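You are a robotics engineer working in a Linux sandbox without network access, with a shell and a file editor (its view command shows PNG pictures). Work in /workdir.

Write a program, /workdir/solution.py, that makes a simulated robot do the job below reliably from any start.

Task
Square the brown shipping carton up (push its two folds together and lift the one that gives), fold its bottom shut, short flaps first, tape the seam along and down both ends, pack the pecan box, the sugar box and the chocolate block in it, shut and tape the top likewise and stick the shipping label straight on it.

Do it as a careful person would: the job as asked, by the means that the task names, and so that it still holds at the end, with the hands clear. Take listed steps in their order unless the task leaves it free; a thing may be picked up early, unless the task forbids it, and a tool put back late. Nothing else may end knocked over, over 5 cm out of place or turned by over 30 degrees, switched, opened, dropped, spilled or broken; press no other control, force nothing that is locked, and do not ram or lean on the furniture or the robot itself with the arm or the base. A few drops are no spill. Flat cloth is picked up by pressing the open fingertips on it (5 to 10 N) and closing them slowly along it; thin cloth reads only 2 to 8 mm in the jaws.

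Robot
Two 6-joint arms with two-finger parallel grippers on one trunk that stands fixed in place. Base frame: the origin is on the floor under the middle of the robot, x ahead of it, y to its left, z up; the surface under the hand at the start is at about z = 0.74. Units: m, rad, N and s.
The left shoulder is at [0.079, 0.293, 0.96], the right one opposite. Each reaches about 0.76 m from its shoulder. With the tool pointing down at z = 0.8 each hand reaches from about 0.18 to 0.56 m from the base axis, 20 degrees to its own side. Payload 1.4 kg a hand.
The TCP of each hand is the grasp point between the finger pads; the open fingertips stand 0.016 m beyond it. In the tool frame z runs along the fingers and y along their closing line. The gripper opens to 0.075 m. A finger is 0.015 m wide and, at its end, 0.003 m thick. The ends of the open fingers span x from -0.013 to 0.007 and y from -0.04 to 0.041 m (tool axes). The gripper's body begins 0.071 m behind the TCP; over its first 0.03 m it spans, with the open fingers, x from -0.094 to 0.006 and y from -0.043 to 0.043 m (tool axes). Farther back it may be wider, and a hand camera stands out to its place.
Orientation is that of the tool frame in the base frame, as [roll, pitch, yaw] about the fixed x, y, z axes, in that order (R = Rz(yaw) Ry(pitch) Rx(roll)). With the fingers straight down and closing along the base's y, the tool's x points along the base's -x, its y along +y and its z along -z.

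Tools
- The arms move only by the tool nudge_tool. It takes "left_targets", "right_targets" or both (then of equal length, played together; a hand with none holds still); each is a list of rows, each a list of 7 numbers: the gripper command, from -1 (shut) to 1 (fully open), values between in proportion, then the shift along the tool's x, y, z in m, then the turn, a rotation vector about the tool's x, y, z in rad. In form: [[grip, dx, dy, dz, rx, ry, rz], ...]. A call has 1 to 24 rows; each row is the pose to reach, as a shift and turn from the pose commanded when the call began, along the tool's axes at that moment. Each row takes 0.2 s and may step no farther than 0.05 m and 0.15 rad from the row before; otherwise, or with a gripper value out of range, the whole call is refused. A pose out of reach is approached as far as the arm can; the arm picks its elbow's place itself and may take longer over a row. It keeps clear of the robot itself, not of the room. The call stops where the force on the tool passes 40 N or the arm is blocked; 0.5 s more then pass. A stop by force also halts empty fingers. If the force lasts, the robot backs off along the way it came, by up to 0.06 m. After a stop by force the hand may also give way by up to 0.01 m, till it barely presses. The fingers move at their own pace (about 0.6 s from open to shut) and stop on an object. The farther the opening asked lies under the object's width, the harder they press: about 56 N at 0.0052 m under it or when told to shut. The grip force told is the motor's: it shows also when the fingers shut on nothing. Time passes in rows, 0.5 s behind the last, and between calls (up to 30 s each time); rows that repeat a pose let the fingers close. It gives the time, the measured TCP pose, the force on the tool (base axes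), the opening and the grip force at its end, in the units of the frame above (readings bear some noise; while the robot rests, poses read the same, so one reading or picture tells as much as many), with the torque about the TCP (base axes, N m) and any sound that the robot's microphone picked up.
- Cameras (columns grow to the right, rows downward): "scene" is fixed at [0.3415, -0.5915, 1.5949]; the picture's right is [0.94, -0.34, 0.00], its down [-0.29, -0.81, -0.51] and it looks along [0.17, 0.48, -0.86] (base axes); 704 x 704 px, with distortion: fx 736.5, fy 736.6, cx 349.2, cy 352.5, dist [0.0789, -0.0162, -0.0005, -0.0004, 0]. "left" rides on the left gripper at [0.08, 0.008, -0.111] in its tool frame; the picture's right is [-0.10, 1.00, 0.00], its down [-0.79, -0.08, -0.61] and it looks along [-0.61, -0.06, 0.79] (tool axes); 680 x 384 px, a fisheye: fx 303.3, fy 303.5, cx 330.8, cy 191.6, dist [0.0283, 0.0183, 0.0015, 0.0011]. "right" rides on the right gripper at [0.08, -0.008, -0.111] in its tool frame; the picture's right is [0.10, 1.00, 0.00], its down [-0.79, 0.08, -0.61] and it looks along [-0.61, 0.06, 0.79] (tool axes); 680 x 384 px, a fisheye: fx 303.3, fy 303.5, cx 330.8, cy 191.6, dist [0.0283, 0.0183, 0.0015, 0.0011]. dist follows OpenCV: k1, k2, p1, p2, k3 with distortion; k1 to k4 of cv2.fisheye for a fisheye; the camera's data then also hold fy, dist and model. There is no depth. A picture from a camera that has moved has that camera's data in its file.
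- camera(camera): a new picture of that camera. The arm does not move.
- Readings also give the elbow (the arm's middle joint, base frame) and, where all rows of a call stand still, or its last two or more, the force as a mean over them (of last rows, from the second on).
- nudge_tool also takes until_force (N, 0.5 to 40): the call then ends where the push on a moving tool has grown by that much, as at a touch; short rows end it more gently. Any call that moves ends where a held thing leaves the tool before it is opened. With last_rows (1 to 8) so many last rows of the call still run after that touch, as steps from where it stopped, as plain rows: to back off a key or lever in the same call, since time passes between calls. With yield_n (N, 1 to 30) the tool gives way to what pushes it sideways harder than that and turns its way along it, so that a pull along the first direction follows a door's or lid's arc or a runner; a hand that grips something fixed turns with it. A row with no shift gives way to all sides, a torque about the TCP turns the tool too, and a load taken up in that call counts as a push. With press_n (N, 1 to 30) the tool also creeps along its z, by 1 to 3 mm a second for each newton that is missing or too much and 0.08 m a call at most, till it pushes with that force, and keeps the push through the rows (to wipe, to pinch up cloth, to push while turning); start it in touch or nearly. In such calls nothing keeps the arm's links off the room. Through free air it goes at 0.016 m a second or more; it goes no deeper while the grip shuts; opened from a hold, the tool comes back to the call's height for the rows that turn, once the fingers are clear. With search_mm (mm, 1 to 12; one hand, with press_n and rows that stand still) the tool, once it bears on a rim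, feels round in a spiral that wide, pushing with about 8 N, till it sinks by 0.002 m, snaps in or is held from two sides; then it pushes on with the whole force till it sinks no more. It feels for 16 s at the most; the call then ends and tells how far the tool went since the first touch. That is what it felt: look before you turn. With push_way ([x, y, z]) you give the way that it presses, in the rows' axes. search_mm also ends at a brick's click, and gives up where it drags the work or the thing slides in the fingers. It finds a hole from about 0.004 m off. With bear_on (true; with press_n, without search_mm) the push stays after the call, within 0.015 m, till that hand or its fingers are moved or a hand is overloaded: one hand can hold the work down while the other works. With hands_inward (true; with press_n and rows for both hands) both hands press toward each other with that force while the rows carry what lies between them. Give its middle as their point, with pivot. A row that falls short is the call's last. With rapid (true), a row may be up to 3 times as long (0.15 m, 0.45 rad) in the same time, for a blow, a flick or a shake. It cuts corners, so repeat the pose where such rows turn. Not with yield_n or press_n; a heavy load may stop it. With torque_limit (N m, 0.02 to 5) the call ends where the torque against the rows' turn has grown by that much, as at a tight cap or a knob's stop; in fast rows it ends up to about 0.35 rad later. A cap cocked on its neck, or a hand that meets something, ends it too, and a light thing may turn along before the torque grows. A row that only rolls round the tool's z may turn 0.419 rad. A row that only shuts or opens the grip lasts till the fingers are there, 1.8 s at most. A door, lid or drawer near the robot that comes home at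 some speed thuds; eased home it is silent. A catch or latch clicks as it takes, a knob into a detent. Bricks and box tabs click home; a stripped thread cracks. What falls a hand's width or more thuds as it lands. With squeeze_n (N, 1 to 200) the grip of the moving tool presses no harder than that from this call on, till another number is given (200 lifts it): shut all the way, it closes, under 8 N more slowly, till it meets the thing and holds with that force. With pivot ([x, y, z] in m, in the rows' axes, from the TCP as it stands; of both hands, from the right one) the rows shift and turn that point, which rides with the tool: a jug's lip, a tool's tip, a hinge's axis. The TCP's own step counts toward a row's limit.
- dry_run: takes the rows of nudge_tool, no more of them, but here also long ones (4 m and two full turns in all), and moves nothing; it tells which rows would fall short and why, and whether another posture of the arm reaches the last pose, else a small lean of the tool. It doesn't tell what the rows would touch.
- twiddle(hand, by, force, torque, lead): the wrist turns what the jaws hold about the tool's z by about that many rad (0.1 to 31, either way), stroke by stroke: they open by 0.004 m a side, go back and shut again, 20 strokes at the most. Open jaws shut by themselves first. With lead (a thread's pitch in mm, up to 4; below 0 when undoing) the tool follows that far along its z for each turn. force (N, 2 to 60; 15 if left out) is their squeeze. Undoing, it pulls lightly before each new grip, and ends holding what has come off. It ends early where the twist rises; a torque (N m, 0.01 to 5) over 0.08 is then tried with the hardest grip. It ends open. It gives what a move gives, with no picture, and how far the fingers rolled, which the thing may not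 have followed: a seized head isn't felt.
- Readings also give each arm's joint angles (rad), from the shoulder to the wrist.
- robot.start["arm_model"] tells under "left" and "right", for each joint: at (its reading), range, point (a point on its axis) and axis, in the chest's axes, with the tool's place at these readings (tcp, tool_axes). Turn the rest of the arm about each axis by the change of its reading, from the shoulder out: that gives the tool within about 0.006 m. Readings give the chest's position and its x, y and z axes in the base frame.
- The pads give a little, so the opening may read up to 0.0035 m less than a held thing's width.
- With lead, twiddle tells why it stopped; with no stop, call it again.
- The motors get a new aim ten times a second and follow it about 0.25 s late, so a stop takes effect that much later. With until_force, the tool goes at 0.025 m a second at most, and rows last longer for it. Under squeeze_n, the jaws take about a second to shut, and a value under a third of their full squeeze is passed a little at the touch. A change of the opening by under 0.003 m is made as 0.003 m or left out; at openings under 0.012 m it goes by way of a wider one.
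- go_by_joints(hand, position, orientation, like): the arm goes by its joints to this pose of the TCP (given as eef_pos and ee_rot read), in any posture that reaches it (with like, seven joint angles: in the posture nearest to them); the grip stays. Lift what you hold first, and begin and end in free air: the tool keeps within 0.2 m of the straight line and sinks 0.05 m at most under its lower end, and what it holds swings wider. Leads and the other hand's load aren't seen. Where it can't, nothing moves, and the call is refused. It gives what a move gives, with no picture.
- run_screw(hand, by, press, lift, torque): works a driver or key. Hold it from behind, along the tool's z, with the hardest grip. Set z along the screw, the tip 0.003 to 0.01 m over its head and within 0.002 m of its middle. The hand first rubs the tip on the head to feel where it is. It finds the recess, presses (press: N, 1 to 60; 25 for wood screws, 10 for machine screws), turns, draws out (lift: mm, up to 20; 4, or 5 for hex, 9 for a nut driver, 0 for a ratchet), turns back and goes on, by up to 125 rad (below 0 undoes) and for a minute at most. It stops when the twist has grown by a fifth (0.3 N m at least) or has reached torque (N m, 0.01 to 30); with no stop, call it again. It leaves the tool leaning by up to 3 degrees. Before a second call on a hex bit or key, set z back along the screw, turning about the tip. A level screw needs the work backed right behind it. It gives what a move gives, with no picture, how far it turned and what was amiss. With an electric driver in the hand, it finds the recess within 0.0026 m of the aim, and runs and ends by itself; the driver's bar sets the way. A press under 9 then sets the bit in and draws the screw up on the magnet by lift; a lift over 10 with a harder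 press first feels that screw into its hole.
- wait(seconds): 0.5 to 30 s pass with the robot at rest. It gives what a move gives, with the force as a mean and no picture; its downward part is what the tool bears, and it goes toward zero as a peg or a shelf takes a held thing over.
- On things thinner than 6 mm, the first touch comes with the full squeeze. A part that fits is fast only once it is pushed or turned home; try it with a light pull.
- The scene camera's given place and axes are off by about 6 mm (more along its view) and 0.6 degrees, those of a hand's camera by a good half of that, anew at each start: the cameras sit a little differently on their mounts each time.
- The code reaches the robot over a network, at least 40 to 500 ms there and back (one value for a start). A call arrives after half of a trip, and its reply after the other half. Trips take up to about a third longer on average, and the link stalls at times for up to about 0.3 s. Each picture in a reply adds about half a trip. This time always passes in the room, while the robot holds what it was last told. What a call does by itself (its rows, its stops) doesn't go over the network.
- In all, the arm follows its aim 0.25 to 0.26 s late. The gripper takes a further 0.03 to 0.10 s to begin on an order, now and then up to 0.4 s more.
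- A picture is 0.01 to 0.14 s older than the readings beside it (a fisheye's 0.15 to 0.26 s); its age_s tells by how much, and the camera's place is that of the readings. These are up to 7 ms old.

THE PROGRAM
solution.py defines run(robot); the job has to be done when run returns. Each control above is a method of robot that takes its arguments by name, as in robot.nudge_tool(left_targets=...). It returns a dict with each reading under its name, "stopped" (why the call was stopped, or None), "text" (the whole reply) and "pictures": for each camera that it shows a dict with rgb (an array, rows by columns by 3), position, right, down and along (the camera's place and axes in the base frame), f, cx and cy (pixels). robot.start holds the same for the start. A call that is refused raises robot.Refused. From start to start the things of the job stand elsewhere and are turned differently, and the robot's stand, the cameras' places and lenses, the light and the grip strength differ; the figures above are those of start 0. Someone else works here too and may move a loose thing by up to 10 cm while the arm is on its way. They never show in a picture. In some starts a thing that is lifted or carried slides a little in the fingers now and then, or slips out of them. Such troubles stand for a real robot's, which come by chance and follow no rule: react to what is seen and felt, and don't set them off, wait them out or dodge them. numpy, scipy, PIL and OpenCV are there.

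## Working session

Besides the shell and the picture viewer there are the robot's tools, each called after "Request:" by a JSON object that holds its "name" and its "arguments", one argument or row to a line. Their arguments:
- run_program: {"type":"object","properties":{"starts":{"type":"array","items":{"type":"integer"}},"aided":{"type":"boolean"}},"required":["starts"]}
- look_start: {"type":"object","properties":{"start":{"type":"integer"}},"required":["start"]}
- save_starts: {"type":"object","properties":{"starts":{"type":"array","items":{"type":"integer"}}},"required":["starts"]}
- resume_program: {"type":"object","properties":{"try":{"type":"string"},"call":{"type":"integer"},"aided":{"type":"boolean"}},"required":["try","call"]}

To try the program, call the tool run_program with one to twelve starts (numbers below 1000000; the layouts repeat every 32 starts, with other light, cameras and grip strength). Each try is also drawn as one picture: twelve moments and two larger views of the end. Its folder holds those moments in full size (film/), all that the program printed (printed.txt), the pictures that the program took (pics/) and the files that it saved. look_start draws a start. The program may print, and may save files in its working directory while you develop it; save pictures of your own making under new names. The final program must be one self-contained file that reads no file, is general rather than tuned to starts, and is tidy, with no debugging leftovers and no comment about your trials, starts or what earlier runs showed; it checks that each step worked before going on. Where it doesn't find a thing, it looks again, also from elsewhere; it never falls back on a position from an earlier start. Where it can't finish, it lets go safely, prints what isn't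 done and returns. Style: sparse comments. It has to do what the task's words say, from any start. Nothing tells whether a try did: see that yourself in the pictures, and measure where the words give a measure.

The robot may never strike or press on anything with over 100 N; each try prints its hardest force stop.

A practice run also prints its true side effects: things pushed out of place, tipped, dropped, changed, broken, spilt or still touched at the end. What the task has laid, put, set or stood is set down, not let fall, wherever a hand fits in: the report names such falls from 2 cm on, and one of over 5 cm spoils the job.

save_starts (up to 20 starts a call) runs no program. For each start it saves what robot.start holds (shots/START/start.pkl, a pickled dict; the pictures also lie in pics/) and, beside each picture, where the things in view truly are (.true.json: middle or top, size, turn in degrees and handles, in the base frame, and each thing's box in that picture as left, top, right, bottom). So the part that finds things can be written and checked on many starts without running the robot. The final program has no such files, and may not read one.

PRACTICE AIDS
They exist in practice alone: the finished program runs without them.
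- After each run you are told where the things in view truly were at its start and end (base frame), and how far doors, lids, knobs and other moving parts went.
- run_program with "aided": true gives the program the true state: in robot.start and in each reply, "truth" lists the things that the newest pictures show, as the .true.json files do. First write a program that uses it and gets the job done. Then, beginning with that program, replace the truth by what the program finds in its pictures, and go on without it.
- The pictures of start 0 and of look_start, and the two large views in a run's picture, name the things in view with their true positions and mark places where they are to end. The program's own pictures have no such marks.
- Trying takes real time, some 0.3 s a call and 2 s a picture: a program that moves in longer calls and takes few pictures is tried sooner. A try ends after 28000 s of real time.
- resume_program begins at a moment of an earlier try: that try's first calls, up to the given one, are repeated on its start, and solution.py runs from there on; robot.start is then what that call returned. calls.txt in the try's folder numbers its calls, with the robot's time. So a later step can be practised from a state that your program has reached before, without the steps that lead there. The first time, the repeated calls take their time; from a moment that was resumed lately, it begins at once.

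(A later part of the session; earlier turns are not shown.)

```bash
cd /workdir; cat src/c_things.py src/e_look.py src/x_job.py; cat dev/hooks.py
```

```text
# ---------------------------------------------------------------- the things

LENGTH, WIDTH, HEIGHT, FLAP, CARD = 0.22, 0.16, 0.111, 0.08, 0.0035
GOODS = {'pecan box': vec(0.115, 0.055, 0.045), 'sugar box': vec(0.1, 0.052, 0.044), 'chocolate block': vec(0.085, 0.05, 0.026)}
LABEL = vec(0.114, 0.076, 0.001)
FEEDER_TOP = TABLE + 0.075
GUN_HEIGHT = TABLE + 0.029
ROLL, ROLLER, GUN_MIDDLE, GUN_WEIGHT = vec(0.0305, 0.009, 0), vec(0.1415, -0.051, 0), vec(0.029, 0.003, 0), 4.4


class Kind(NamedTuple):
    """What a thing looks like: boxes by colour to search for and to fit the outline of, and boxes to keep off."""
    patches: dict
    edges: dict
    solid: list


def disc(centre, radius, height, n=6):
    return [box(centre, [1.98 * radius, 1.98 * radius * np.tan(np.pi / 2 / n), height], Rz(180 * i / n)) for i in range(n)]


def flat_carton():
    """y runs from the right fold to the left one."""
    plates = [box([0, y, TABLE + z], [HEIGHT + 2 * FLAP - 2 * CARD * (wide == WIDTH), wide, CARD], Rx(rise))
              for y, z, wide, rise in ((0.08, 0.002, LENGTH, 0), (0.11, 0.008, WIDTH, -2), (-0.11, 0.005, WIDTH, -2), (-0.08, 0.011, LENGTH, 0))]
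    return Kind({'card': plates}, {'warm': plates}, [box([0, 0, TABLE + 0.006], [HEIGHT + 2 * FLAP, LENGTH + WIDTH, 0.012])])


def packet(size, patches, edge):
    whole = [box([0, 0, TABLE + size[2] / 2], size)]
    return Kind(dict.fromkeys(patches, whole), {edge: whole}, whole)


def gun(z=0.0):
    """Lying on its side, x runs from the handle to the roller."""
    handle, hub = [box([-0.091, -0.017, z], [0.125, 0.022, 0.03])], disc(ROLL + (z + 0.0245) * Z, 0.037, 0.002)
    return Kind({'red': handle + hub[::2]}, {'red': handle + hub, 'warm': handle + disc(ROLL + z * Z, 0.054, 0.048)},
                [*handle, box(ROLL + z * Z, [0.108, 0.108, 0.058]), box([0.11, -0.035, z], [0.087, 0.056, 0.056])])


def feeder():
    """The label lies about the origin, and its free end stands out toward -x."""
    body, white = box([0.026, 0, TABLE + 0.037], [0.118, 0.12, 0.074]), box([-0.009, 0, FEEDER_TOP], LABEL - 0.018 * X)
    return Kind({'white': [white], 'slate': [box([0.03, y, TABLE + 0.04], [0.1, 0.012, 0.06]) for y in (-0.052, 0.052)]},
                {'white': [white]}, [body, box([0, 0, FEEDER_TOP], LABEL)])


def leaflet():
    """It leans back from the middle of its foot."""
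    def spots(places, size):
        return placed([box([0, y, z], size) for y, z in places], TABLE * Z, Ry(30))
    drawings = [*itertools.product((0.15, 0.05, -0.05), (0.227, 0.137)), (-0.15, 0.23), (0.1, 0.05), (-0.1, 0.06)]
    blanks = [(-0.15, 0.14), (0, 0.05), (0.18, 0.05), (-0.18, 0.05)]
    sheet = spots([(0, 0.15)], [0.002, 0.42, 0.3])
    return Kind({'warm': spots(drawings, [0.002, 0.05, 0.05]), 'white': spots(blanks, [0.002, 0.05, 0.07])}, {'white': sheet}, sheet)


KINDS = {'flat carton': flat_carton(), 'tape gun': gun(GUN_HEIGHT), 'label': feeder(), 'leaflet': leaflet(),
         'pecan box': packet(GOODS['pecan box'], ['orange'], 'warm'),
         'sugar box': packet(GOODS['sugar box'], ['blue', 'blue or white'], 'blue or white'),
         'chocolate block': packet(GOODS['chocolate block'], ['red'], 'warm')}


def stood(boxes, place):
    return placed(boxes, vec(place[0], place[1], 0), Rz(place[2]))


def on_table(parts):
    """The shape of rigid parts that stand at (x, y, yaw)."""
    return lambda place: {colour: stood(boxes, place) for colour, boxes in parts.items()}


FLAPS = 'left', 'right', 'near', 'far'
OPEN, TUCKED, AJAR, SHUT = (0, 0, 0, 0), (90, 90, 0, 0), (90, 90, 55, 55), (90, 90, 90, 90)


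class Carton(NamedTuple):
    """The squared carton with its flaps' angles. Its axes: v across the seam, u along it, and toward the upper end."""
    c: np.ndarray
    R: np.ndarray
    upper: tuple
    lower: tuple
    skew: float = 0.0

    @property
    def v(self):
        return self.R[:, 0]

    @property
    def u(self):
        return self.R[:, 1]

    @property
    def place(self):
        yaw = heading(self.v) if abs(self.v[2]) < 0.7 else heading(self.u) - 90
        return vec(*self.c[:2], yaw)

    def at(self, v, u, z):
        """A point, from the middle of the upper end."""
        return self.c + self.R @ vec(v, u, HEIGHT / 2 + z)

    def flap(self, name, angle, end=1):
        """The middle of a flap's hinge, the way from there to its free edge, and its outer normal."""
        s, askew, up = 1 if name in ('left', 'far') else -1, self.R @ Rz(self.skew), end * self.R[:, 2]
        if name in SIDE:
            hinge, out = s * (LENGTH + CARD) / 2 * self.u + (HEIGHT / 2 - CARD) * up, s * askew[:, 1]
        else:
            hinge, out = s * (WIDTH + CARD) / 2 * askew[:, 0] + HEIGHT / 2 * up, s * self.v
        return self.c + hinge, cos(angle) * up - sin(angle) * out, cos(angle) * out + sin(angle) * up

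    def plates(self):
        boxes = []
        for name, upper, lower in zip(FLAPS, self.upper, self.lower):
            wide = WIDTH if name in SIDE else LENGTH
            hinge, d, n = self.flap(name, 0)
            boxes.append(box(hinge - d * ((hinge - self.c) @ d), [HEIGHT, wide + CARD, CARD], frame(n, d)))
            for end, angle in ((1, upper), (-1, lower)):
                hinge, d, n = self.flap(name, angle, end)
                boxes.append(box(hinge + d * FLAP / 2, [FLAP, wide, CARD], frame(n, d)))
        return boxes

    def put(self, place, tilt=None, clear=0.0):
        """The same carton at (x, y, yaw), its lowest edge this far over the table."""
        tilt = Rz(-self.place[2]) @ self.R if tilt is None else tilt
        k = self._replace(c=vec(place[0], place[1], 0), R=Rz(place[2]) @ tilt)
        lowest = min(c[2] - np.abs(R[2]) @ half for c, R, half in k.plates())
        return k._replace(c=k.c + (TABLE + clear - lowest) * Z)


def carton(place, tilt, upper, lower):
    return Carton(vec(0, 0, 0), np.eye(3), upper, lower).put(place, tilt)


STANDING, LYING, ON_END = np.eye(3), Ry(-90), Rx(-90)


# ---------------------------------------------------------------- looking

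EYE = vec(0.08, 0, -0.111)
WHERE = {'flat carton': ((0.45, 0, 0), (0.2, 0.22, 60)), 'leaflet': ((0.72, 0, 0), (0.2, 0.3, 35)),
         'label': ((0.57, 0.3, 0), (0.22, 0.25, 60)), 'tape gun': ((0.5, -0.3, 0), (0.25, 0.32, 180)),
         'pecan box': ((0.43, 0.2, 0), (0.27, 0.38, 100)), 'chocolate block': ((0.43, 0.2, 0), (0.27, 0.38, 100)),
         'sugar box': ((0.43, -0.2, 0), (0.27, 0.38, 100))}
SIDES = (65, 35), (25, 45), (95, 30), (0, 60)
ROUND_TRIP = (70, 35, 0.5, 0), (70, 35, 0.42, -50), (20, 50, 0.34, -50), (20, 50, 0.34, 0), (45, 35, 0.42, 50), (70, 50, 0.34, 50)


def around(h, target, bearing, rise, far, spin=0):
    """The pose in which the hand's camera has the target in the free half of its picture."""
    d = Rz(-SIDE[h] * bearing) @ Ry(rise) @ X
    R = frame(d, -Z) @ Rz(SIDE[h] * spin) @ Ry(25.6)
    return target - far * d - R @ EYE, R


class Looker(Body):
    """Finds the things with the cameras."""

    def __init__(self, robot):
        super().__init__(robot)
        self.places, self.carton, self.views = {}, None, []

    def shoot(self, name):
        picture = self.robot.camera(camera=name)['pictures'][name]
        return View(name, picture, {h: self.read(h) for h in SIDE}, {h: hand_balls(self.width(h)) for h in SIDE}, self.rig)

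    def vantage(self, h, target, far, side):
        """A pose within reach that shows the target, as nearly as may be from this (bearing, rise)."""
        want = vec(*side, far * 300)
        options = itertools.product(range(-45, 121, 15), (20, 35, 45, 60, 75), far * vec(0.7, 0.85, 1, 1.2) * 300)
        room = self.room(h)
        for bearing, rise, reach in sorted(options, key=lambda option: norm((option - want) * (0.6, 1, 1))):
            pose = around(h, target, bearing, rise, reach / 300)
            q, spare = ik(h, *pose)
            if spare > 0.15 and room(q) > 0.04:
                return pose
        raise Trouble(f'the {h} hand has no place to look from')

    def watch(self, target, hands=SIDE, far=0.45, attempt=0):
        for h in sorted(hands, key=lambda h: -SIDE[h] * self.pose(h)[0][1], reverse=True):
            self.travel(h, self.vantage(h, target, far, SIDES[attempt % 4]))
        self.views = [self.shoot(name) for name in ('scene', *hands)]
        return self.views

    def note(self, name, place):
        self.places[name], self.world[name] = place, stood(KINDS[name].solid, place)

    def match(self, name, views, guess):
        """The thing's place if the views show it near the guess."""
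        place, share, length = fit(views, on_table(KINDS[name].edges), guess, vec(0.02, 0.02, 12), self.boxes(name, 'table', 'unknown'),
                                   (16, 10, 6, 4, 3), 0.008)
        self.log_match(name, guess, place, share, length)  # DEV
        if share > {'leaflet': 0.4, 'tape gun': 0.5}.get(name, 0.6) and share * length > 0.12:
            self.note(name, place)
            return place
        return None

    def seek(self, name, views):
        if name in self.places and (place := self.match(name, views, self.places[name])) is not None:
            return place
        guess = search(views, KINDS[name].patches, *WHERE[name])
        return next((p for turn in (0, 30, -30) if (p := self.match(name, views, guess + turn * Z)) is not None), None)

    def still_there(self, name, *cameras):
        place = self.places[name]
        seen = self.match(name, [self.shoot(camera) for camera in cameras], place)
        return seen is not None and norm((seen - place) * (1, 1, 0.001)) < 0.02

    def find(self, name, hands, views=()):
        """Looks for a thing, from ever other places, and gives (x, y, yaw)."""
        for attempt in range(-bool(views), 4):
            if attempt >= 0:
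                about = self.places[name] if name in self.places and attempt < 2 else WHERE[name][0]
                views = self.watch(vec(*about[:2], TABLE + 0.03), hands, 0.45 if len(hands) > 1 else 0.36, attempt)
            place = self.seek(name, views)
            if place is not None:
                return place
        raise Trouble(f'the {name} is not to be seen')

    def calibrate(self):
        """Looks at the flat carton from many postures, and learns from that what the readings are off by."""
        self.world['unknown'] = [box([0.5, 0, TABLE], [0.5, 1.1, 0.16]), box([0.75, 0, 0.87], [0.2, 0.7, 0.27])]
        middle, kind = vec(0.44, 0, TABLE + 0.02), KINDS['flat carton']
        for h in SIDE:
            self.travel(h, around(h, middle, *ROUND_TRIP[0]), 0.075)
        for _ in range(3):
            views = [self.shoot(name) for name in ('scene', *SIDE)]
            for h, s in SIDE.items():
                low = [(vec(x, s * y, z), Rz(-s * yaw) @ Ry(-pitch) @ DOWN)
                       for x, y, z, yaw, pitch in ((0.42, 0.15, 0.88, 0, 20), (0.45, 0.05, 0.89, 75, 15), (0.38, 0.1, 0.9, 30, 45))]
                for pose in [around(h, middle, *view) for view in ROUND_TRIP[1:]] + low:
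                    self.travel(h, pose)
                    views.append(self.shoot(h))
                self.travel(h, around(h, middle, *ROUND_TRIP[0]))
            guess = search(views[:3], kind.patches, *WHERE['flat carton'])
            place, share, _ = fit(views, on_table(kind.edges), guess, vec(0.05, 0.05, 10), reach=(40, 30, 20, 12, 6, 4, 3), rig=self.rig)
            self.log_match('flat carton', guess, place, share, 0)  # DEV
            if share > 0.75:
                self.note('flat carton', place)
                for name in list(WHERE)[1:]:
                    self.find(name, ['left' if WHERE[name][0][1] > 0 else 'right'], views)
                del self.world['unknown']
                return
            self.rig.error[:] = 0
        raise Trouble('the flat carton is not to be seen')

    def expect(self, k):
        self.carton, self.world['carton'] = k, k.plates()

    def match_carton(self, views, k, skew=3.0, flaps=4.0, spread=(0.13, 0.13, 35)):
        """The carton that the views show near k, and the share of its outline that they bear out."""
        guess = k.place
        if spread:
            guess = search(views, {'card': k.put(vec(0, 0, 0)).plates()}, guess, spread, 500)

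        def shaped(v):
            return k._replace(skew=v[3], upper=tuple(v[4:8])).put(v[:3])

        def shape(v):
            return {'warm': shaped(v)._replace(lower=tuple(v[8:])).plates()}

        doubt = np.r_[0.02, 0.02, 10, skew, np.broadcast_to(flaps, 4), [0.1 if angle else 4 for angle in k.lower]]
        values, share, length = fit(views, shape, np.r_[guess, k.skew, k.upper, k.lower], doubt, self.boxes('carton', 'table'), (20, 12, 8, 5, 3))
        self.log_carton(guess, shaped(values), share, length)  # DEV
        return shaped(values), share * min(1, length / 0.3)

    def see_carton(self, *expected, enough=0.75, **doubts):
        """Looks at the carton, which is in one of these states."""
        for attempt in range(3):
            views, fits = self.watch(self.carton.c, attempt=attempt), []
            for k in expected:
                fits.append(self.match_carton(views, k, **doubts))
                if fits[-1][1] > enough:
                    break
            k, share = max(fits, key=lambda found: found[1])
            if share > 0.55:
                return self.expect(k)
        raise Trouble('the carton is not as expected')

    def approach(self, *stops):
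        """Takes hands to the carton, each to (hand, pose, opening), and makes sure that it has not been moved meanwhile."""
        for stop in stops:
            self.travel(*stop)
        k, views = self.carton, [self.shoot(name) for name in ('scene', *SIDE)]
        seen, share = self.match_carton(views, k, spread=None)
        if share < 0.7:
            seen, share = self.match_carton(views, k)
        if share > 0.6 and norm((seen.place - k.place) * (1, 1, 0.002)) > 0.022:
            self.expect(seen)
            raise Trouble('the carton has been moved')

    @contextmanager
    def handling(self, *outcomes, **doubts):
        """Looks afterwards which of these states the carton is in, whether or not the handling went through."""
        try:
            yield
            self.expect(outcomes[0])
        except Trouble as trouble:
            print(trouble)
            self.failed('handling', trouble)  # DEV
            self.let_go()
            self.world['carton'] = self.world['carton'] + outcomes[0].plates()
            doubts['enough'] = 1
        self.see_carton(*outcomes, **doubts)

# ---------------------------------------------------------------- the job

class Job(Labeller):

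    def survey(self):
        self.calibrate()
        self.home = self.places['tape gun']
        self.nearest = min(self.places[name][0] for name in GOODS)

    def steps(self):
        return [('find the things', self.survey),
                ('square the carton up', self.square),
                ('stand it bottom up', self.stand_up),
                ("fold the bottom's short flaps", self.fold_short),
                ('shut and tape the bottom', self.seal),
                ('turn the carton over', self.turn_over),
                *((f'pack the {name}', partial(self.pack, name)) for name in GOODS),
                ("fold the top's short flaps", self.fold_short),
                ('shut and tape the top', self.seal),
                ('stick the label on', self.label),
                ('put the tape gun back', lambda: self.bring_gun(self.home))]

    def work(self):
        steps = self.steps()
        for i, (name, step) in enumerate(steps):
            if self.skip(i): continue  # DEV
            for _ in range(4):
                try:
                    step()
                    break
                except Trouble as trouble:
                    print(f'{name}: {trouble}')
                    self.failed(name, trouble)  # DEV
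                    self.let_go()
            else:
                print('Not done:', '; '.join(name for name, _ in steps[i:]))
                return


def run(robot):
    return develop(robot)  # DEV
    Job(robot).work()


import base64, pickle, time, traceback
np.set_printoptions(precision=3, suppress=True, linewidth=200)
OUT = []


class Done(Exception): pass


class Spy:
    def __init__(s, robot): s.robot, s.start, s.n, s.truth, s.Refused = robot, robot.start, 0, {}, robot.Refused
    def __getattr__(s, name):
        def call(**kw):
            r = getattr(s.robot, name)(**kw); s.n += 1
            if name == 'camera': s.truth = {t['name'].replace('brown shipping carton', 'c'): t for t in r.get('truth') or []}
            return r
        return call


def true_carton(T):
    walls = [n for n in T if n.endswith('wall')]
    if not walls: return None
    h = -unit(T[walls[0]]['axis']); a = None
    for n, t in T.items():
        if 'flap' not in n: continue
        s = n.split(); ax = np.array(t['axis']) * (1 if s[2] == 'top' else -1)
        if s[1] in ('front', 'back'): a = ax * (1 if s[1] == 'back' else -1); break
        a = np.cross(ax * (1 if s[1] == 'left' else -1), h) * -1
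    if a is None: return None
    a = unit(a - h * (a @ h)); w = np.cross(h, a)
    th = T[walls[0]]['now'] if 'back' not in walls[0] else 180 - T[walls[0]]['now']
    off = {'left': 0.11175 * a, 'right': -0.11175 * a, 'back': 0.08175 * (-cos(th) * a + sin(th) * w)}
    c = np.mean([np.array(T[n]['centre']) - off[n.split()[1]] for n in walls], 0)
    return c, np.column_stack([a, w, h]), th, {''.join(x[0] for x in n.split()[1:3]): round(t['now']) for n, t in sorted(T.items()) if 'flap' in n}


def mm(v): return '(' + ' '.join('%d' % round(x * 1e3) for x in v) + ')'
def xyy(p): return '(%d %d %d)' % (round(p[0] * 1e3), round(p[1] * 1e3), round(p[2]))


class Dev(Job):
    pending = None
    def say(s, *a, quiet=False):
        line = ' '.join(str(np.round(x, 3)) if isinstance(x, (np.ndarray, float)) else str(x) for x in a)
        print('#%d' % s.robot.n, line)
        if not quiet and LOUD(s.stage): OUT.append(line)
    def shoot(s, name):
        v = super().shoot(name); s.seen.update(s.robot.truth)
        s.shots.append(dict(n=s.robot.n, name=name, read=v.read, hands=v.hands, told=v.told, f=v.f, c=v.c, k=v.k, fisheye=v.fisheye, grey=v.grey, truth=s.robot.truth, stage=s.stage))
        return v
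    def move(s, *a, **kw):
        s.seen = {}; t = s.reply['time']
        try: return super().move(*a, **kw)
        except Slipped:
            OUT.append('SLIP #%d %.1fs %s' % (s.robot.n, s.reply['time'] - t, ' '.join(h[0] + mm(s.pose(h)[0]) for h in a[0]))); print(OUT[-1], s.reply['text'][:300]); raise
    def truth_line(s):
        k = true_carton(s.seen)
        if k is None: return 'unseen'
        c, K, th, fl = k
        tilt = deg(np.arccos(np.abs(K[2]).max()))
        return 'c%s y%d th%d%s %s' % (mm(c), wrap(heading(K[:, 0]) - 90 if abs(K[2, 0]) < 0.7 else heading(K[:, 1]), 180), th, ' tilt%d' % tilt if tilt > 2 else '', ' '.join('%s%d' % x for x in fl.items() if abs(x[1]) > 2))
    def peek(s, tag, cam=None):
        hands = ' '.join('%s%s F%s' % (h[0], mm(s.tip(h)), s.push(h, s.tip(h)).round().astype(int)) for h in SIDE)
        if not PEEK(s.stage): return s.say(tag, hands, quiet=True)
        for c in [cam] if cam else ('scene', 'left', 'right'):
            if cam or true_carton(s.seen) is None: s.shoot(c)
        things = ' '.join('%s%s y%d t%d' % (n[:3], mm(t['centre']), t['yaw'], t['tilt']) for n, t in s.seen.items() if n in GOODS and cam)
        s.say(tag, s.truth_line(), things); s.say('   ', hands, quiet=True)
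    def peek_gun(s, k, cam=None):
        if not PEEK(s.stage): return
        if cam: s.shoot(cam)
        for c in ('scene', 'left', 'right'):
            s.shoot(c); t = s.seen.get('red tape gun'); K = true_carton(s.seen)
            if t and K: break
        else: return
        u = K[1][:, 0] * np.sign(K[1][:, 0] @ k.u); k = k._replace(c=K[0], R=frame(Z, cross(u, Z)))
        g = vec(*t['centre']); d = vec(*t['handles'][0]) - g
        beta = deg(np.arctan2(d[2], d @ k.u) + np.arctan2(0.017, 0.0935)); side = deg(np.arcsin(d @ k.v / 0.095))
        r = g + gun_axes(k, beta) @ ROLLER - k.at(0, 0, 0) - k.v * sin(side) * 0.14
        s.say('roller true', mm(k.R.T @ r), 'b%d s%d' % (beta, side), 'est', mm(s.last_at), s.truth_line())
    def log_stroke(s, st, want, at, g, G):
        s.last_at = at
        s.say('stroke', np.array(want), 'e', mm(at - vec(0, *want[:2])), 'F', (st.k.R.T @ s.push('right', g + G @ ROLLER, (g + G @ GUN_MIDDLE, GUN_WEIGHT * Z))).round(1), s.reply.get('heard') or '', quiet=True)
    def log_match(s, name, guess, place, share, length):
        T, e = {**s.first, **s.seen}, ''
        t = T.get({'tape gun': 'red tape gun', 'label': 'shipping label', 'flat carton': 'c back wall'}.get(name, name))
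        if t:
            p = vec(*t['centre'][:2], t.get('yaw', 0) + 90 * (name == 'label'))
            if name == 'flat carton': yaw = heading(-vec(*t['axis'])); p = vec(*(vec(*t['centre']) + Rz(yaw) @ Y * 0.08)[:2], yaw)
            e = xyy(vec(*(place - p)[:2], wrap(place[2] - p[2], 180)))
        s.say('saw', name[:7], xyy(place), 'e' + e, '%.2f %.1f' % (share, length), quiet=share > 0.7 and name != 'flat carton')
    def log_carton(s, guess, k, share, length):
        s.say('saw k', xyy(k.place), 'sk%d' % k.skew, np.round(k.upper).astype(int), '%.2f %.1f' % (share, length), '|', s.truth_line())
    def log_label(s, off, share, length, values):
        t, K, k, T = s.seen.get('shipping label'), true_carton(s.seen), s.carton, ''
        if t and K:
            u = K[1][:, 0] * np.sign(K[1][:, 0] @ k.u); kt = k._replace(c=K[0], R=frame(Z, cross(u, Z)))
            T = 'true %s y%.1f t%d %s' % (mm(kt.R.T @ (vec(*t['centre']) - kt.at(LABEL_V, 0, 0))), wrap(t['yaw'] - heading(kt.v), 180), t['tilt'], t['foot_top_z'])
        s.say('label', mm(off[:2]), '%.1f %.2f %.1f' % (off[2], share, length), T)
    def checkpoint(s, tag):
        d = {k: v for k, v in s.__dict__.items() if k not in ('robot', 'reply', 'shots', 'seen', 'rig', 'carton', 'views')}
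        d.update(error=s.rig.error, grey=s.rig.grey, k=s.carton and tuple(s.carton), calls=s.robot.n)
        pickle.dump(d, open('ck_%s%s.pkl' % (s.stage, tag), 'wb'))
        print('CK %s%s call %d time %.0f real %.0f' % (s.stage, tag, s.robot.n, s.reply['time'], time.time() - s.t0))
    def skip(s, i):
        if i < s.stage: return True
        s.stage = i; s.checkpoint(''); OUT.append('[%d]' % i)
        if i > LAST: raise Done
    def failed(s, name, trouble):
        OUT.append('FAIL %s: %s' % (name, str(trouble)[:150])); print('#%d' % s.robot.n, ' '.join('%s:%d' % (f.name, f.lineno) for f in traceback.extract_tb(trouble.__traceback__)))
        if STRICT: s.shoot('scene'); raise Done


def develop(robot):
    job = Dev(Spy(robot)); job.shots, job.seen, job.stage = [], {}, 0
    job.first = {t['name'].replace('brown shipping carton', 'c'): t for t in robot.start.get('truth') or []}
    if STATE:
        d = pickle.loads(base64.b64decode(STATE)); job.rig.error, job.rig.grey, k = d.pop('error'), d.pop('grey'), d.pop('k')
        job.carton, job.robot.n = k and Carton(*k), d.pop('calls'); job.__dict__.update(d)
        for h in SIDE:
            if norm(job.sent[h][0] - job.read(h)[0]) > 0.012 and not len(job.load[h]):
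                OUT.append('RESYNC ' + h); job.reply = job.robot.go_by_joints(hand=h, position=list(job.reply[h + '_eef_pos']), orientation=list(job.reply[h + '_ee_rot']))
                job.sent[h], job.opening[h] = job.read(h), job.width(h)
    job.t0 = time.time()
    try:
        BODY(job) if BODY else job.work()
    except Done: pass
    except Exception: OUT.append(traceback.format_exc()[-600:])
    pickle.dump((job.shots, job.rig.error), open('shots.pkl', 'wb'))
    print("\t" * 0 + " " * (2200 - min(TAIL, len('\n'.join(OUT)))) + '\n' + '\n'.join(OUT)[-TAIL:] + '\ncalls %d time %.0f real %.0f' % (job.robot.n, job.reply['time'], time.time() - job.t0))
```

```bash
cd /workdir; cat src/g_tape.py
```

```text
# ---------------------------------------------------------------- taping

END, RIM = LENGTH / 2 + CARD + 0.012, 0.0135
POISED, WALL, TOP, ACROSS = (-END - 0.025, 0.02, 85), (1, 0, 1), (1, 1, 0), (1, 0, 0)
GUN_FACE = {'red': disc(ROLL + 0.0245 * Z, 0.037, 0.002, 12), 'warm': disc(ROLL, 0.054, 0.048, 12)}


def gun_grip(flipped, lean, along):
    """The tool's pose on the handle, in the gun's frame."""
    return vec(along, -0.017, 0.001), frame(vec(sin(lean), 0, -cos(lean)), X if flipped else -X)


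TURNING_GRIP, TAPING_GRIP = gun_grip(False, 20, -0.072), gun_grip(True, 10, -0.056)


def holding(grip, g, G, force=np.zeros(3), weight=GUN_WEIGHT):
    """The command that holds the gun at (g, G) while its roller pushes with this force."""
    return loaded('right', g + G @ grip[0], G @ grip[1], (g + G @ ROLLER, force), (g + G @ GUN_MIDDLE, weight * Z))


def over_table(grip, place, up=0.0, weight=0.0):
    return holding(grip, vec(*place[:2], GUN_HEIGHT + up), Rz(place[2]), weight=weight)


def about_roll(a, b, t):
    """A place of the gun between two others, on a way that keeps its roll on a line."""
    ra, rb, yaw = vec(*a[:2], 0) + Rz(a[2]) @ ROLL, vec(*b[:2], 0) + Rz(b[2]) @ ROLL, a[2] + wrap(b[2] - a[2]) * t
    return ra + (rb - ra) * t - Rz(yaw) @ ROLL + yaw * Z


def steady(k, force, off=0.0):
    """The left fingers on their flap, beside the tape's way."""
    return shove(k, 'left', 90, 0.025, force, off, u=0.02, tilt=40)


def gun_axes(k, tilt):
    return frame(-k.v, -k.u * cos(tilt) - Z * sin(tilt))


def carried(grip, B):
    return np.column_stack([(B[:, :3] - grip[0]) @ grip[1], B[:, 3]])


GUN_BALLS = np.vstack([balls([-0.145, -0.017, 0], [-0.03, -0.017, 0], 7, 0.02), balls([0.08, -0.02, 0], ROLLER, 3, 0.028),
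                       [[*(ROLL + Rz(a) @ X * 0.03), 0.029] for a in range(0, 360, 45)]])


class Stroke:
    """Steers the gun's roller in the carton's frame, and learns on the way how the arm falls short."""

    def __init__(self, body, k, grip):
        self.body, self.k, self.grip, self.shift, self.spin = body, k, grip, np.zeros(3), np.zeros(3)

    def pose(self, u, z, tilt, along=0.0, up=0.0):
        G = rotv(self.spin) @ gun_axes(self.k, tilt)
        return holding(self.grip, self.k.at(*(vec(0, u, z) + self.shift)) - G @ ROLLER, G, along * self.k.u + up * Z)

    def to(self, u, z, tilt, along=0.0, up=0.0, free=(1, 1, 1)):
        """Goes there, pushing along the seam and upward; free tells in which directions nothing bears on the roller."""
        self.body.go('right', self.pose(u, z, tilt, along, up), step=0.012, turn=0.06)
        p, R = self.body.pose('right')
        G = R @ self.grip[1].T
        at = self.k.R.T @ (p + G @ (ROLLER - self.grip[0]) - self.k.at(0, 0, 0))
        self.shift = np.clip(self.shift + 0.5 * (vec(0, u, z) - at) * free, -0.015, 0.015)
        self.spin = np.clip(self.spin + 0.5 * logr(gun_axes(self.k, tilt) @ G.T), -0.05, 0.05)
        self.body.log_stroke(self, (u, z, tilt, along, up), at, p - G @ self.grip[0], G)  # DEV
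        return at


class Taper(Folder):
    """Works the tape gun."""

    def gun_rest(self, now):
        """Where the gun can be laid down and taken up in the taping grip."""
        P, work = lattice(KINDS['tape gun'].solid, 0.02), [box([0.44, -0.01, TABLE], [0.32, 0.32, 0.2])]
        roll = vec(*self.home[:2], 0) + Rz(self.home[2]) @ ROLL

        def cost(place):
            intrusion = min(0, distance(work, P @ Rz(place[2]).T + vec(*place[:2], 0)).min())
            return 0.03 * norm((place + Rz(place[2]) @ ROLL - roll)[:2]) + 0.0001 * abs(place[2] - 75) - 0.1 * intrusion

        def worth(place):
            yield from (self.gap(P, about_roll(now, place, t), 'tape gun') + 0.012 for t in (1, 0.75, 0.5, 0.25))
            yield from (self.can_grip(grip, place) for grip in (TAPING_GRIP, TURNING_GRIP))

        return choose([p - Rz(p[2]) @ ROLL for p in near(roll, 0.12, 0.03, (60, 75, 90))], cost, worth, 0.022)

    def close_in(self, h, name, grasp, opening, width, squeeze_n):
        """Looks once more from just over a thing, and grips it at grasp(place); False if it was not there."""
        self.travel(h, back(grasp(self.places[name]), 0.06), opening)
        if not self.still_there(name, h):
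            return False
        pose = grasp(self.places[name])
        self.settle(h, back(pose, 0.05))
        self.go(h, (pose[0] + self.aim(h)[0] - back(pose, 0.05)[0], pose[1]))
        self.jaws(h, 0, squeeze_n=squeeze_n)
        self.peek('gripped %s %.4f' % (name, self.width(h)), h)  # DEV
        if abs(self.width(h) + 0.001 - width) < 0.005:
            return True
        self.withdraw(h, 0.06, opening)
        return False

    def drag(self, h, name, top, force, turns, room):
        """Slides a thing under a fingertip, in one of the directions, to where room(place) is good."""
        place, P = self.places[name], lattice(KINDS[name].solid, 0.02)

        def worth(shift):
            yield from (self.gap(P, place + t * shift, name) + 0.012 - 0.008 * t for t in (1, 0.6, 0.3))
            yield room(place + shift)

        shift = choose([Rz(place[2] + turn) @ X * far for turn in turns for far in (0.03, 0.05, 0.07, 0.1)], lambda shift: 0.02 * norm(shift), worth, 0.012)
        start = vec(*place[:2], TABLE) + Rz(place[2]) @ top

        def way(R):
            return [touch(h, start + 0.04 * Z, R), touch(h, start, R, -force * Z), touch(h, start + shift, R, force * (0.43 * unit(shift) - Z)),
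                    touch(h, start + shift, R), touch(h, start + shift + 0.04 * Z, R)]

        poses = max((way(Rz(yaw) @ Ry(-pitch) @ DOWN) for yaw in range(-120, 121, 30) for pitch in (0, 15, 30, 45)),
                    key=lambda poses: self.ease(h, poses, (name, 'table'), 0))
        self.say('drag', name, shift, choose.most, self.ease(h, poses, (name, 'table'), 0))  # DEV
        self.travel(h, poses[0], 0)
        if self.still_there(name, h):
            self.go(h, *poses[1:], step=0.01)
            self.note(name, place + shift)

    def grip_gun(self, grip):
        return self.close_in('right', 'tape gun', partial(over_table, grip), 0.056, 0.022, 200)

    def can_grip(self, grip, place):
        return self.ease('right', [over_table(grip, place, up) for up in (0, 0.06)], ('table', 'tape gun'), 0.05)

    def let_gun_go(self, grip, place):
        self.go('right', over_table(grip, place, 0.004, GUN_WEIGHT), over_table(grip, place, -0.002), step=0.01)
        self.load['right'] = EMPTY
        self.note('tape gun', place)
        self.withdraw('right', 0.07, 0.056)

    def shift_gun(self, goal):
        """Takes the gun to another place on the table, just clear of it."""
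        now = self.places['tape gun']
        grip = max((TURNING_GRIP, TAPING_GRIP), key=lambda grip: self.can_grip(grip, now))
        if self.can_grip(grip, now) < -0.003:
            self.drag('right', 'tape gun', ROLL + 0.055 * Z, 13, range(0, 360, 30),
                      lambda place: max(self.can_grip(grip, place) for grip in (TURNING_GRIP, TAPING_GRIP)))
        elif self.grip_gun(grip):
            way = [about_roll(self.places['tape gun'], goal, t) for t in between(0, 1, 9)]
            way = way[:1] + list(itertools.takewhile(lambda p: margin('right', [over_table(grip, p, 0.01)]) > 0.05, way[1:]))
            self.go('right', *(over_table(grip, p, 0.008, GUN_WEIGHT) for p in way))
            self.let_gun_go(grip, way[-1])

    def take_gun(self, pose):
        """Picks the gun up, brings it to pose(grip), and gives the grip in which it is found to sit."""
        for attempt in range(8):
            place, grip = self.find('tape gun', ['right']), TAPING_GRIP
            try:
                if self.can_grip(grip, place) < 0.007 + 0.001 * attempt * (attempt % 2):
                    self.shift_gun(self.gun_rest(place))
                elif self.grip_gun(grip):
                    self.rest = self.places['tape gun']
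                    del self.world['tape gun']
                    self.load['right'] = carried(grip, GUN_BALLS)
                    self.go('right', over_table(grip, self.rest, 0.06, GUN_WEIGHT))
                    self.travel('right', pose(grip))
                    grip = self.gun_in_hand(grip)
                    if norm(logr(grip[1] @ TAPING_GRIP[1].T)) < rad(12):
                        return grip
                    self.lay_gun(grip)
            except Trouble as trouble:
                print(trouble)
                self.failed('gun', trouble)  # DEV
                self.lay_gun(grip)
        raise Trouble('the tape gun cannot be picked up')

    def gun_in_hand(self, grip):
        p, R = self.pose('right')

        def slid(v):
            return grip[0] + v[:3], Ry(v[3]) @ grip[1]

        def shape(v):
            G = R @ slid(v)[1].T
            return {colour: placed(boxes, p - G @ slid(v)[0], G) for colour, boxes in GUN_FACE.items()}

        values, share, _ = fit([self.shoot('right')], shape, np.zeros(4), vec(0.008, 0.002, 0.003, 4), reach=(60, 40, 20, 10, 5, 3), step=0.004)
        self.say('in hand', values, share, _)  # DEV
        return slid(values) if share > 0.5 else grip

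    def sight_roller(self, k, grip):
        """The carton as it stands to the roller, by the camera of the hand that holds the flaps."""
        (p, R), view = self.pose('right'), self.shoot('left')
        roller = p + R @ grip[1].T @ (ROLLER - grip[0])

        def moved(v):
            return k._replace(c=k.c + v[:3], R=k.R @ rotv(v[3:]))

        values, share, _ = fit([view], lambda v: {'warm': moved(v).plates()}, np.zeros(6), np.repeat([0.008, 0.03], 3), reach=(30, 20, 12, 6, 3), step=0.008)
        aside, found, _ = fit([view], lambda v: {'orange': [box(roller + v[0] * k.v, [0.048, 0.024, 0.024], k.R)]}, [0], [0.015], reach=(30, 15, 6, 3), step=0.005)
        off = moved(values).R.T @ (roller + aside[0] * k.v - moved(values).c) - k.R.T @ (roller - k.c)
        self.say('sighted', off, aside, share, found)  # DEV
        return k._replace(c=k.c - k.R @ np.clip(off * (0.8, 0, 0.6), -0.02, 0.02)) if share > 0.55 and found > 0.35 else k

    def lay_gun(self, grip):
        """Lays the gun back, if the hand still has it."""
        with suppress(Slipped):
            if len(self.load['right']):
                self.travel('right', over_table(grip, self.rest, 0.06, GUN_WEIGHT))
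                return self.let_gun_go(grip, self.rest)
        self.withdraw('right', 0.04, 0.06)

    def start_strip(self, stroke):
        """Presses the tape onto the far end and rolls it up to the edge; it rips off the roll once it has taken."""
        for force in (6, 9, 12):
            for off in (0.02, 0.015):
                stroke.to(-END - off, -0.046, 85)
            self.heard = ''
            for z, along, up in ((-0.046, 2, 0.3), (-0.046, force, 0.3), (-0.03, force, 0.7)):
                stroke.to(-END, z, 85, along, up, WALL)
                if along > 2 and up < 0.5: self.peek_gun(stroke.k)  # DEV
            if 'rip' in self.heard:
                for z, along in ((-0.012, force), (-0.005, 1)):
                    stroke.to(-END, z, 85, along, 0.7, WALL)
                return force
            stroke.to(-END - 0.02, -0.03, 85)
        stroke.to(*POISED)
        raise Trouble('the tape does not take')

    def run_strip(self, stroke, force):
        """Rolls the tape along the seam, while the left hand makes way and holds its flap, and down the near end."""
        k = stroke.k
        stroke.to(-END, RIM + 0.009, 85, 0.3, 0.7, ACROSS)
        if stroke.to(-0.103, RIM + 0.006, 85, 0.7, 0.5)[1] < -0.11:
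            stroke.to(-0.1, RIM + 0.012, 85, 0.7, 0.5)
        for u, down in ((-0.103, 2), (-0.103, force), (-0.09, force)):
            stroke.to(u, RIM, 85, 0.6, -down, TOP)
        self.go('left', span(k, 0, 0.04, 0, 0.015))
        self.go('left', span(k, 0.05, 0.06, 0, 0.03), opening=0)
        self.go('left', steady(k, 0, 0.02), steady(k, 15))
        for u in between(-0.07, 0.1, 6):
            stroke.to(u, RIM, np.interp(u, [-0.095, 0.1], [80, 42]), 0.7, -force, TOP)
        self.peek_gun(k)  # DEV
        stroke.to(0.11, RIM, 40, 0.7, -1, TOP)
        stroke.to(END + 0.01, RIM, 40, 0.7, -0.3, ACROSS)
        stroke.to(END + 0.008, -0.012, 40, 0.5, -0.7)
        for z, along in ((-0.012, 2), (-0.012, 6), (-0.03, 6), (-0.05, 6)):
            stroke.to(END, z, 40, -along, -0.6, WALL)
        self.peek_gun(k)  # DEV

    def cut_strip(self, stroke):
        self.heard = ''
        for tilt in range(45, 76, 5):
            stroke.to(END - 0.004, -0.05, tilt, -4, -0.5, WALL)
            if 'snap' in self.heard:
                break
        for u, z in ((END + 0.02, -0.05), (END + 0.04, -0.04), (END + 0.04, 0.05)):
            stroke.to(u, z, tilt)

    def tape(self):
        """Runs a strip up the far end, along the seam and down the near end, and cuts it."""
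        k = self.carton
        grip = self.take_gun(lambda grip: Stroke(self, k, grip).pose(*POISED))
        try:
            self.approach(('left', span(k, 0, 0.03, 0, 0.065), 0.075))
            self.go('left', span(k, 0, 0.03, 0, 0.03), span(k, 0, 0.03, 15), step=0.008)
            self.peek('spanned')  # DEV
            stroke = Stroke(self, k, grip)
            stroke.to(*POISED)
            stroke.k = self.sight_roller(k._replace(upper=SHUT), grip)
            self.run_strip(stroke, self.start_strip(stroke))
            self.cut_strip(stroke)
            self.expect(k._replace(upper=SHUT))
        finally:
            self.lay_gun(grip)
        self.go('left', steady(k, 0, 0.05))

    def taped(self):
        """Whether the last pictures show tape all along the seam and down the near end."""
        k, seen = self.carton, []
        spots = [(u, CARD / 2) for u in between(-0.1, 0.1, 9)] + [(LENGTH / 2 + CARD, z) for z in (-0.012, -0.025)]
        P = np.array([k.at(v, u, z) for v in (-0.06, 0.06, -0.005, 0.005) for u, z in spots])
        for view in self.views:
            uv = view.project(P)
            shown = view.inside(uv) & ~view.hidden(P) & (struck(view.p, P, [box(k.c, [WIDTH, LENGTH, HEIGHT - CARD], k.R)]) > 1)
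            card, seam = np.where(shown, view.sample('tint', uv), np.nan).reshape(2, -1)
            if np.isfinite(card).any():
                seen.append(seam - np.nanmedian(card))
        tint = np.fmax.reduce(seen, initial=np.nan)
        self.say('taped', (np.nan_to_num(tint, nan=9.99) * 100).round().astype(int))  # DEV
        return (tint < 0.03).sum() < 2 and (tint > 0.03).sum() > 3

    def seam_spot(self):
        """Where the carton is to stand for taping."""
        def worth(place):
            k = self.carton.put(place)
            stroke = Stroke(self, k, TAPING_GRIP)
            poses = [stroke.pose(*step) for step in (POISED, (-END - 0.02, -0.046, 85), (END, -0.05, 40), (END + 0.04, -0.04, 55))]
            far_side = lattice([box([0, -0.2, k.at(0, 0, 0.055)[2]], [0.06, 0.12, 0.11])], 0.03)
            yield self.gap(np.vstack([RING, far_side]), place, 'carton')
            yield self.ease('right', poses, ('carton', 'table', 'tape gun'), 0.022) + 0.005
            yield self.ease('left', [astride(k), span(k, 0, 0.03, 15), steady(k, 15)], ('carton', 'table'), ASTRIDE) + 0.005

        return choose(near(SEAM_PLACE, 0.06, 0.01, (0, -8, 8, -16, 16)), lambda p: norm((p - SEAM_PLACE) * (1.5, 1, 0.002)) / 8, worth, 0.015)

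    def seal(self):
        if min(self.carton.upper[2:]) < 40:
            self.swivel(self.seam_spot())
            self.checkpoint('swivelled')  # DEV
            self.fold_long()
        self.checkpoint('held')  # DEV
        k = self.carton._replace(upper=AJAR)
        with self.handling(k._replace(upper=SHUT), k, flaps=(1, 1, 10, 10)):
            self.tape()
        taped = self.taped()
        self.expect(self.carton._replace(upper=SHUT if taped else AJAR))
        if 'tape gun' not in self.world:
            with suppress(Trouble):
                self.bring_gun(self.rest, 0.05, 40)
        if not taped:
            raise Trouble('the tape does not cover the seam')

    def bring_gun(self, goal, off=0.02, turned=12):
        for _ in range(7):
            place = self.find('tape gun', ['right'])
            if norm(place[:2] - goal[:2]) < off and abs(wrap(place[2] - goal[2])) < turned:
                return
            try:
                self.shift_gun(goal)
            except Trouble as trouble:
                print(trouble)
                self.failed('gun', trouble)  # DEV
                self.withdraw('right', 0.06, 0.06)
        raise Trouble('the tape gun is not back in its place')
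```

```bash
cd /workdir; cat src/i_label.py; cat dev/log.py; ls runs | tail -15
```

```text
# ---------------------------------------------------------------- labelling

BITE, LABEL_V = 0.014, -0.037


def nip(point, yaw, pitch, swing, roll):
    """The jaws one over the other with their tips at the point, and the label running from there along yaw."""
    R = Rz(yaw) @ Ry(pitch) @ Rz(swing) @ frame(X, roll * Y)
    return point - R @ TIP, R


def at_feeder(place, grip, out=0.0, up=0.0):
    return nip(vec(*place[:2], FEEDER_TOP + up) + Rz(place[2]) @ X * (BITE - LABEL[0] / 2 - out), place[2], *grip)


def over_top(k, grip, up, out=0.0, shift=np.zeros(3)):
    """The left hand at the label's place on the carton, shifted by (v, u, yaw)."""
    along = k.R @ Rz(shift[2]) @ -Y
    return nip(k.at(LABEL_V + shift[0], shift[1], CARD / 2 + up) - along * (LABEL[0] / 2 - BITE + out), heading(along), *grip)


def dab(k, v, u, force=0.0, up=0.0):
    """The right fingertips on the label, coming from the carton's right."""
    return touch('right', k.at(LABEL_V + v, u, CARD / 2 + up), k.R @ Ry(-22) @ DOWN, -force * Z)


class Labeller(Packer):
    """Sticks the label on."""

    def take_label(self):
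        """Pinches the label's free end and lifts it off the feeder; gives the grip."""
        k = self.carton
        for _ in range(4):
            self.find('label', ['left'])
            self.travel('left', self.vantage('left', vec(*self.places['label'][:2], FEEDER_TOP), 0.25, SIDES[1]))
            if not self.still_there('label', 'left'):
                continue
            place = self.places['label']
            feeder, self.world['label'] = self.world['label'], self.world['label'][:1]

            def worth(grip):
                poses = [at_feeder(place, grip, *step) for step in ((0.04, 0.006), (0, 0), (0.05, 0.11))]
                poses += [over_top(k, grip, up, out, turn * Z) for up, out, turn in ((0.1, -0.02, 0), (0.005, 0, -8), (0.005, 0, 8), (0.05, 0.08, 0))]
                yield self.ease('left', poses, ('carton',), 0.02)

            grip = choose(itertools.product((30, 38), (0, -15, 15, -30), (-1, 1)), lambda g: 0.0003 * (g[0] - 30 + abs(g[1])), worth, 0.01)
            self.say('nip', grip, choose.most)  # DEV
            self.world['label'] = feeder
            self.travel('left', at_feeder(place, grip, 0.04, 0.006), 0.032)
            if self.still_there('label', 'left', 'scene'):
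                self.world['label'] = feeder[:1]
                self.settle('left', at_feeder(place, grip, 0, -0.001))
                self.jaws('left', 0, squeeze_n=200)
                self.go('left', *(at_feeder(place, grip, *step) for step in ((0.005, 0.01), (0.015, 0.03), (0.04, 0.05), (0.05, 0.11))), step=0.012)
                return grip
        raise Trouble('the label cannot be picked up')

    def see_label(self, guess=np.zeros(3)):
        """How far the label on the carton lies off its place, as (v, u, yaw); None if it isn't seen there."""
        k, views = self.carton, [self.shoot(name) for name in ('right', 'scene')]

        def whole(v):
            return k._replace(c=k.c + v[:3], R=k.R @ Rz(v[3]))

        values, _, _ = fit(views, lambda v: {'warm': whole(v).plates()}, np.zeros(4), vec(0.006, 0.006, 0.004, 3), reach=(14, 8, 5, 3), step=0.008)
        s = whole(values)

        def shape(v):
            return {'plain': placed([box(-0.009 * X, LABEL - 0.018 * X)], s.at(LABEL_V + v[0], v[1], CARD), s.R @ Rz(v[2] - 90))}

        off, share, length = fit(views, shape, guess, vec(0.015, 0.015, 8), reach=(24, 14, 8, 4, 3), step=0.006)
        self.log_label(off, share, length, values)  # DEV
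        return off if share > 0.5 and share * length > 0.1 else None

    def press_label(self, spots):
        k = self.carton
        self.travel('right', dab(k, *spots[0], up=0.04), 0)
        self.go('right', *(dab(k, *spot, *step) for spot in spots for step in ((0, 0.012), (0, 0), (6, 0), (6.1, 0), (0, 0.012))),
                dab(k, *spots[-1], up=0.04), step=0.01)

    def label(self):
        """Lays the label on the carton, turns it straight while it still slides, and dabs it down."""
        grip, k, shift = self.take_label(), self.carton, np.zeros(3)
        self.load['left'] = balls([0, 0, 0.02], [0, 0, 0.1], 4, 0.045)
        self.travel('left', over_top(k, grip, 0.1, -0.02))
        self.load['left'] = EMPTY
        self.travel('right', self.vantage('right', k.at(LABEL_V, -0.01, 0), 0.26, (95, 55)), 0.075)
        self.go('left', *(over_top(k, grip, *step) for step in ((0.06, -0.02), (0.03, -0.006), (0.006, 0))), step=0.008)
        for _ in range(5):
            off = self.see_label()
            if off is None:
                raise Trouble('the label has not come onto the carton')
            if norm(off / (0.005, 0.012, 1.5)) < 1:
                break
            shift = np.clip(shift - 0.8 * off, -vec(0.03, 0.03, 15), vec(0.03, 0.03, 15))
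            self.go('left', over_top(k, grip, 0.018, 0, shift), over_top(k, grip, 0.006, 0, shift), step=0.005)
        self.checkpoint('laid')  # DEV
        self.press_label([(off[0], off[1] + u) for u in (-0.045, -0.022, 0)])
        self.go('left', over_top(k, grip, 0.009, 0, shift), opening=0.012)
        self.go('left', over_top(k, grip, 0.009, 0.03, shift), over_top(k, grip, 0.05, 0.08, shift), step=0.008)
        self.travel('left', self.vantage('left', k.c, 0.45, SIDES[0]))
        self.press_label([(off[0] + v, off[1] + u) for u in (0, -0.022, -0.045, 0.022, 0.045) for v in (0, -0.026, 0.026)])
        self.travel('right', self.vantage('right', k.at(LABEL_V, 0, 0), 0.3, (95, 55)), 0.075)
        off = self.see_label(off)
        if off is None or abs(off[2]) > 5:
            print('The label does not lie straight.')


"""log.py RUN_start stage[-stage] [regex to drop]: the printed lines of these stages"""
import sys,re
run,st=sys.argv[1:3]; a,b=(st.split('-')*2)[:2]; drop=sys.argv[3] if len(sys.argv)>3 else r'^#\d+ stroke'; on=False; prev=None
for l in open(f'/workdir/runs/{run}/printed.txt'):
    m=re.match(r'CK (\d+)',l)
    if m: on=int(a)<=int(m[1])<=int(b)
    if l.startswith('    '*10): break
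    m=re.search(r'saw k .*\] (\d\.\d\d) ',l) or re.search(r'saw .* (\d\.\d\d) [\d.]+$',l)
    if on and not re.search(drop,l) and not (m and float(m[1])<0.5) and 'Warning' not in l and 'arccos' not in l:
        l=re.sub(r'; the commanded pose.*| \(the readings.*','',l.rstrip()); l=re.sub(' +',' ',l)
        if l!=prev: print(l[:190])
        prev=l
091_start9
092_start0
092_start10
092_start11
092_start9
093_start0
093_start1
093_start10
093_start11
093_start19
093_start2
093_start22
093_start3
093_start8
093_start9
```

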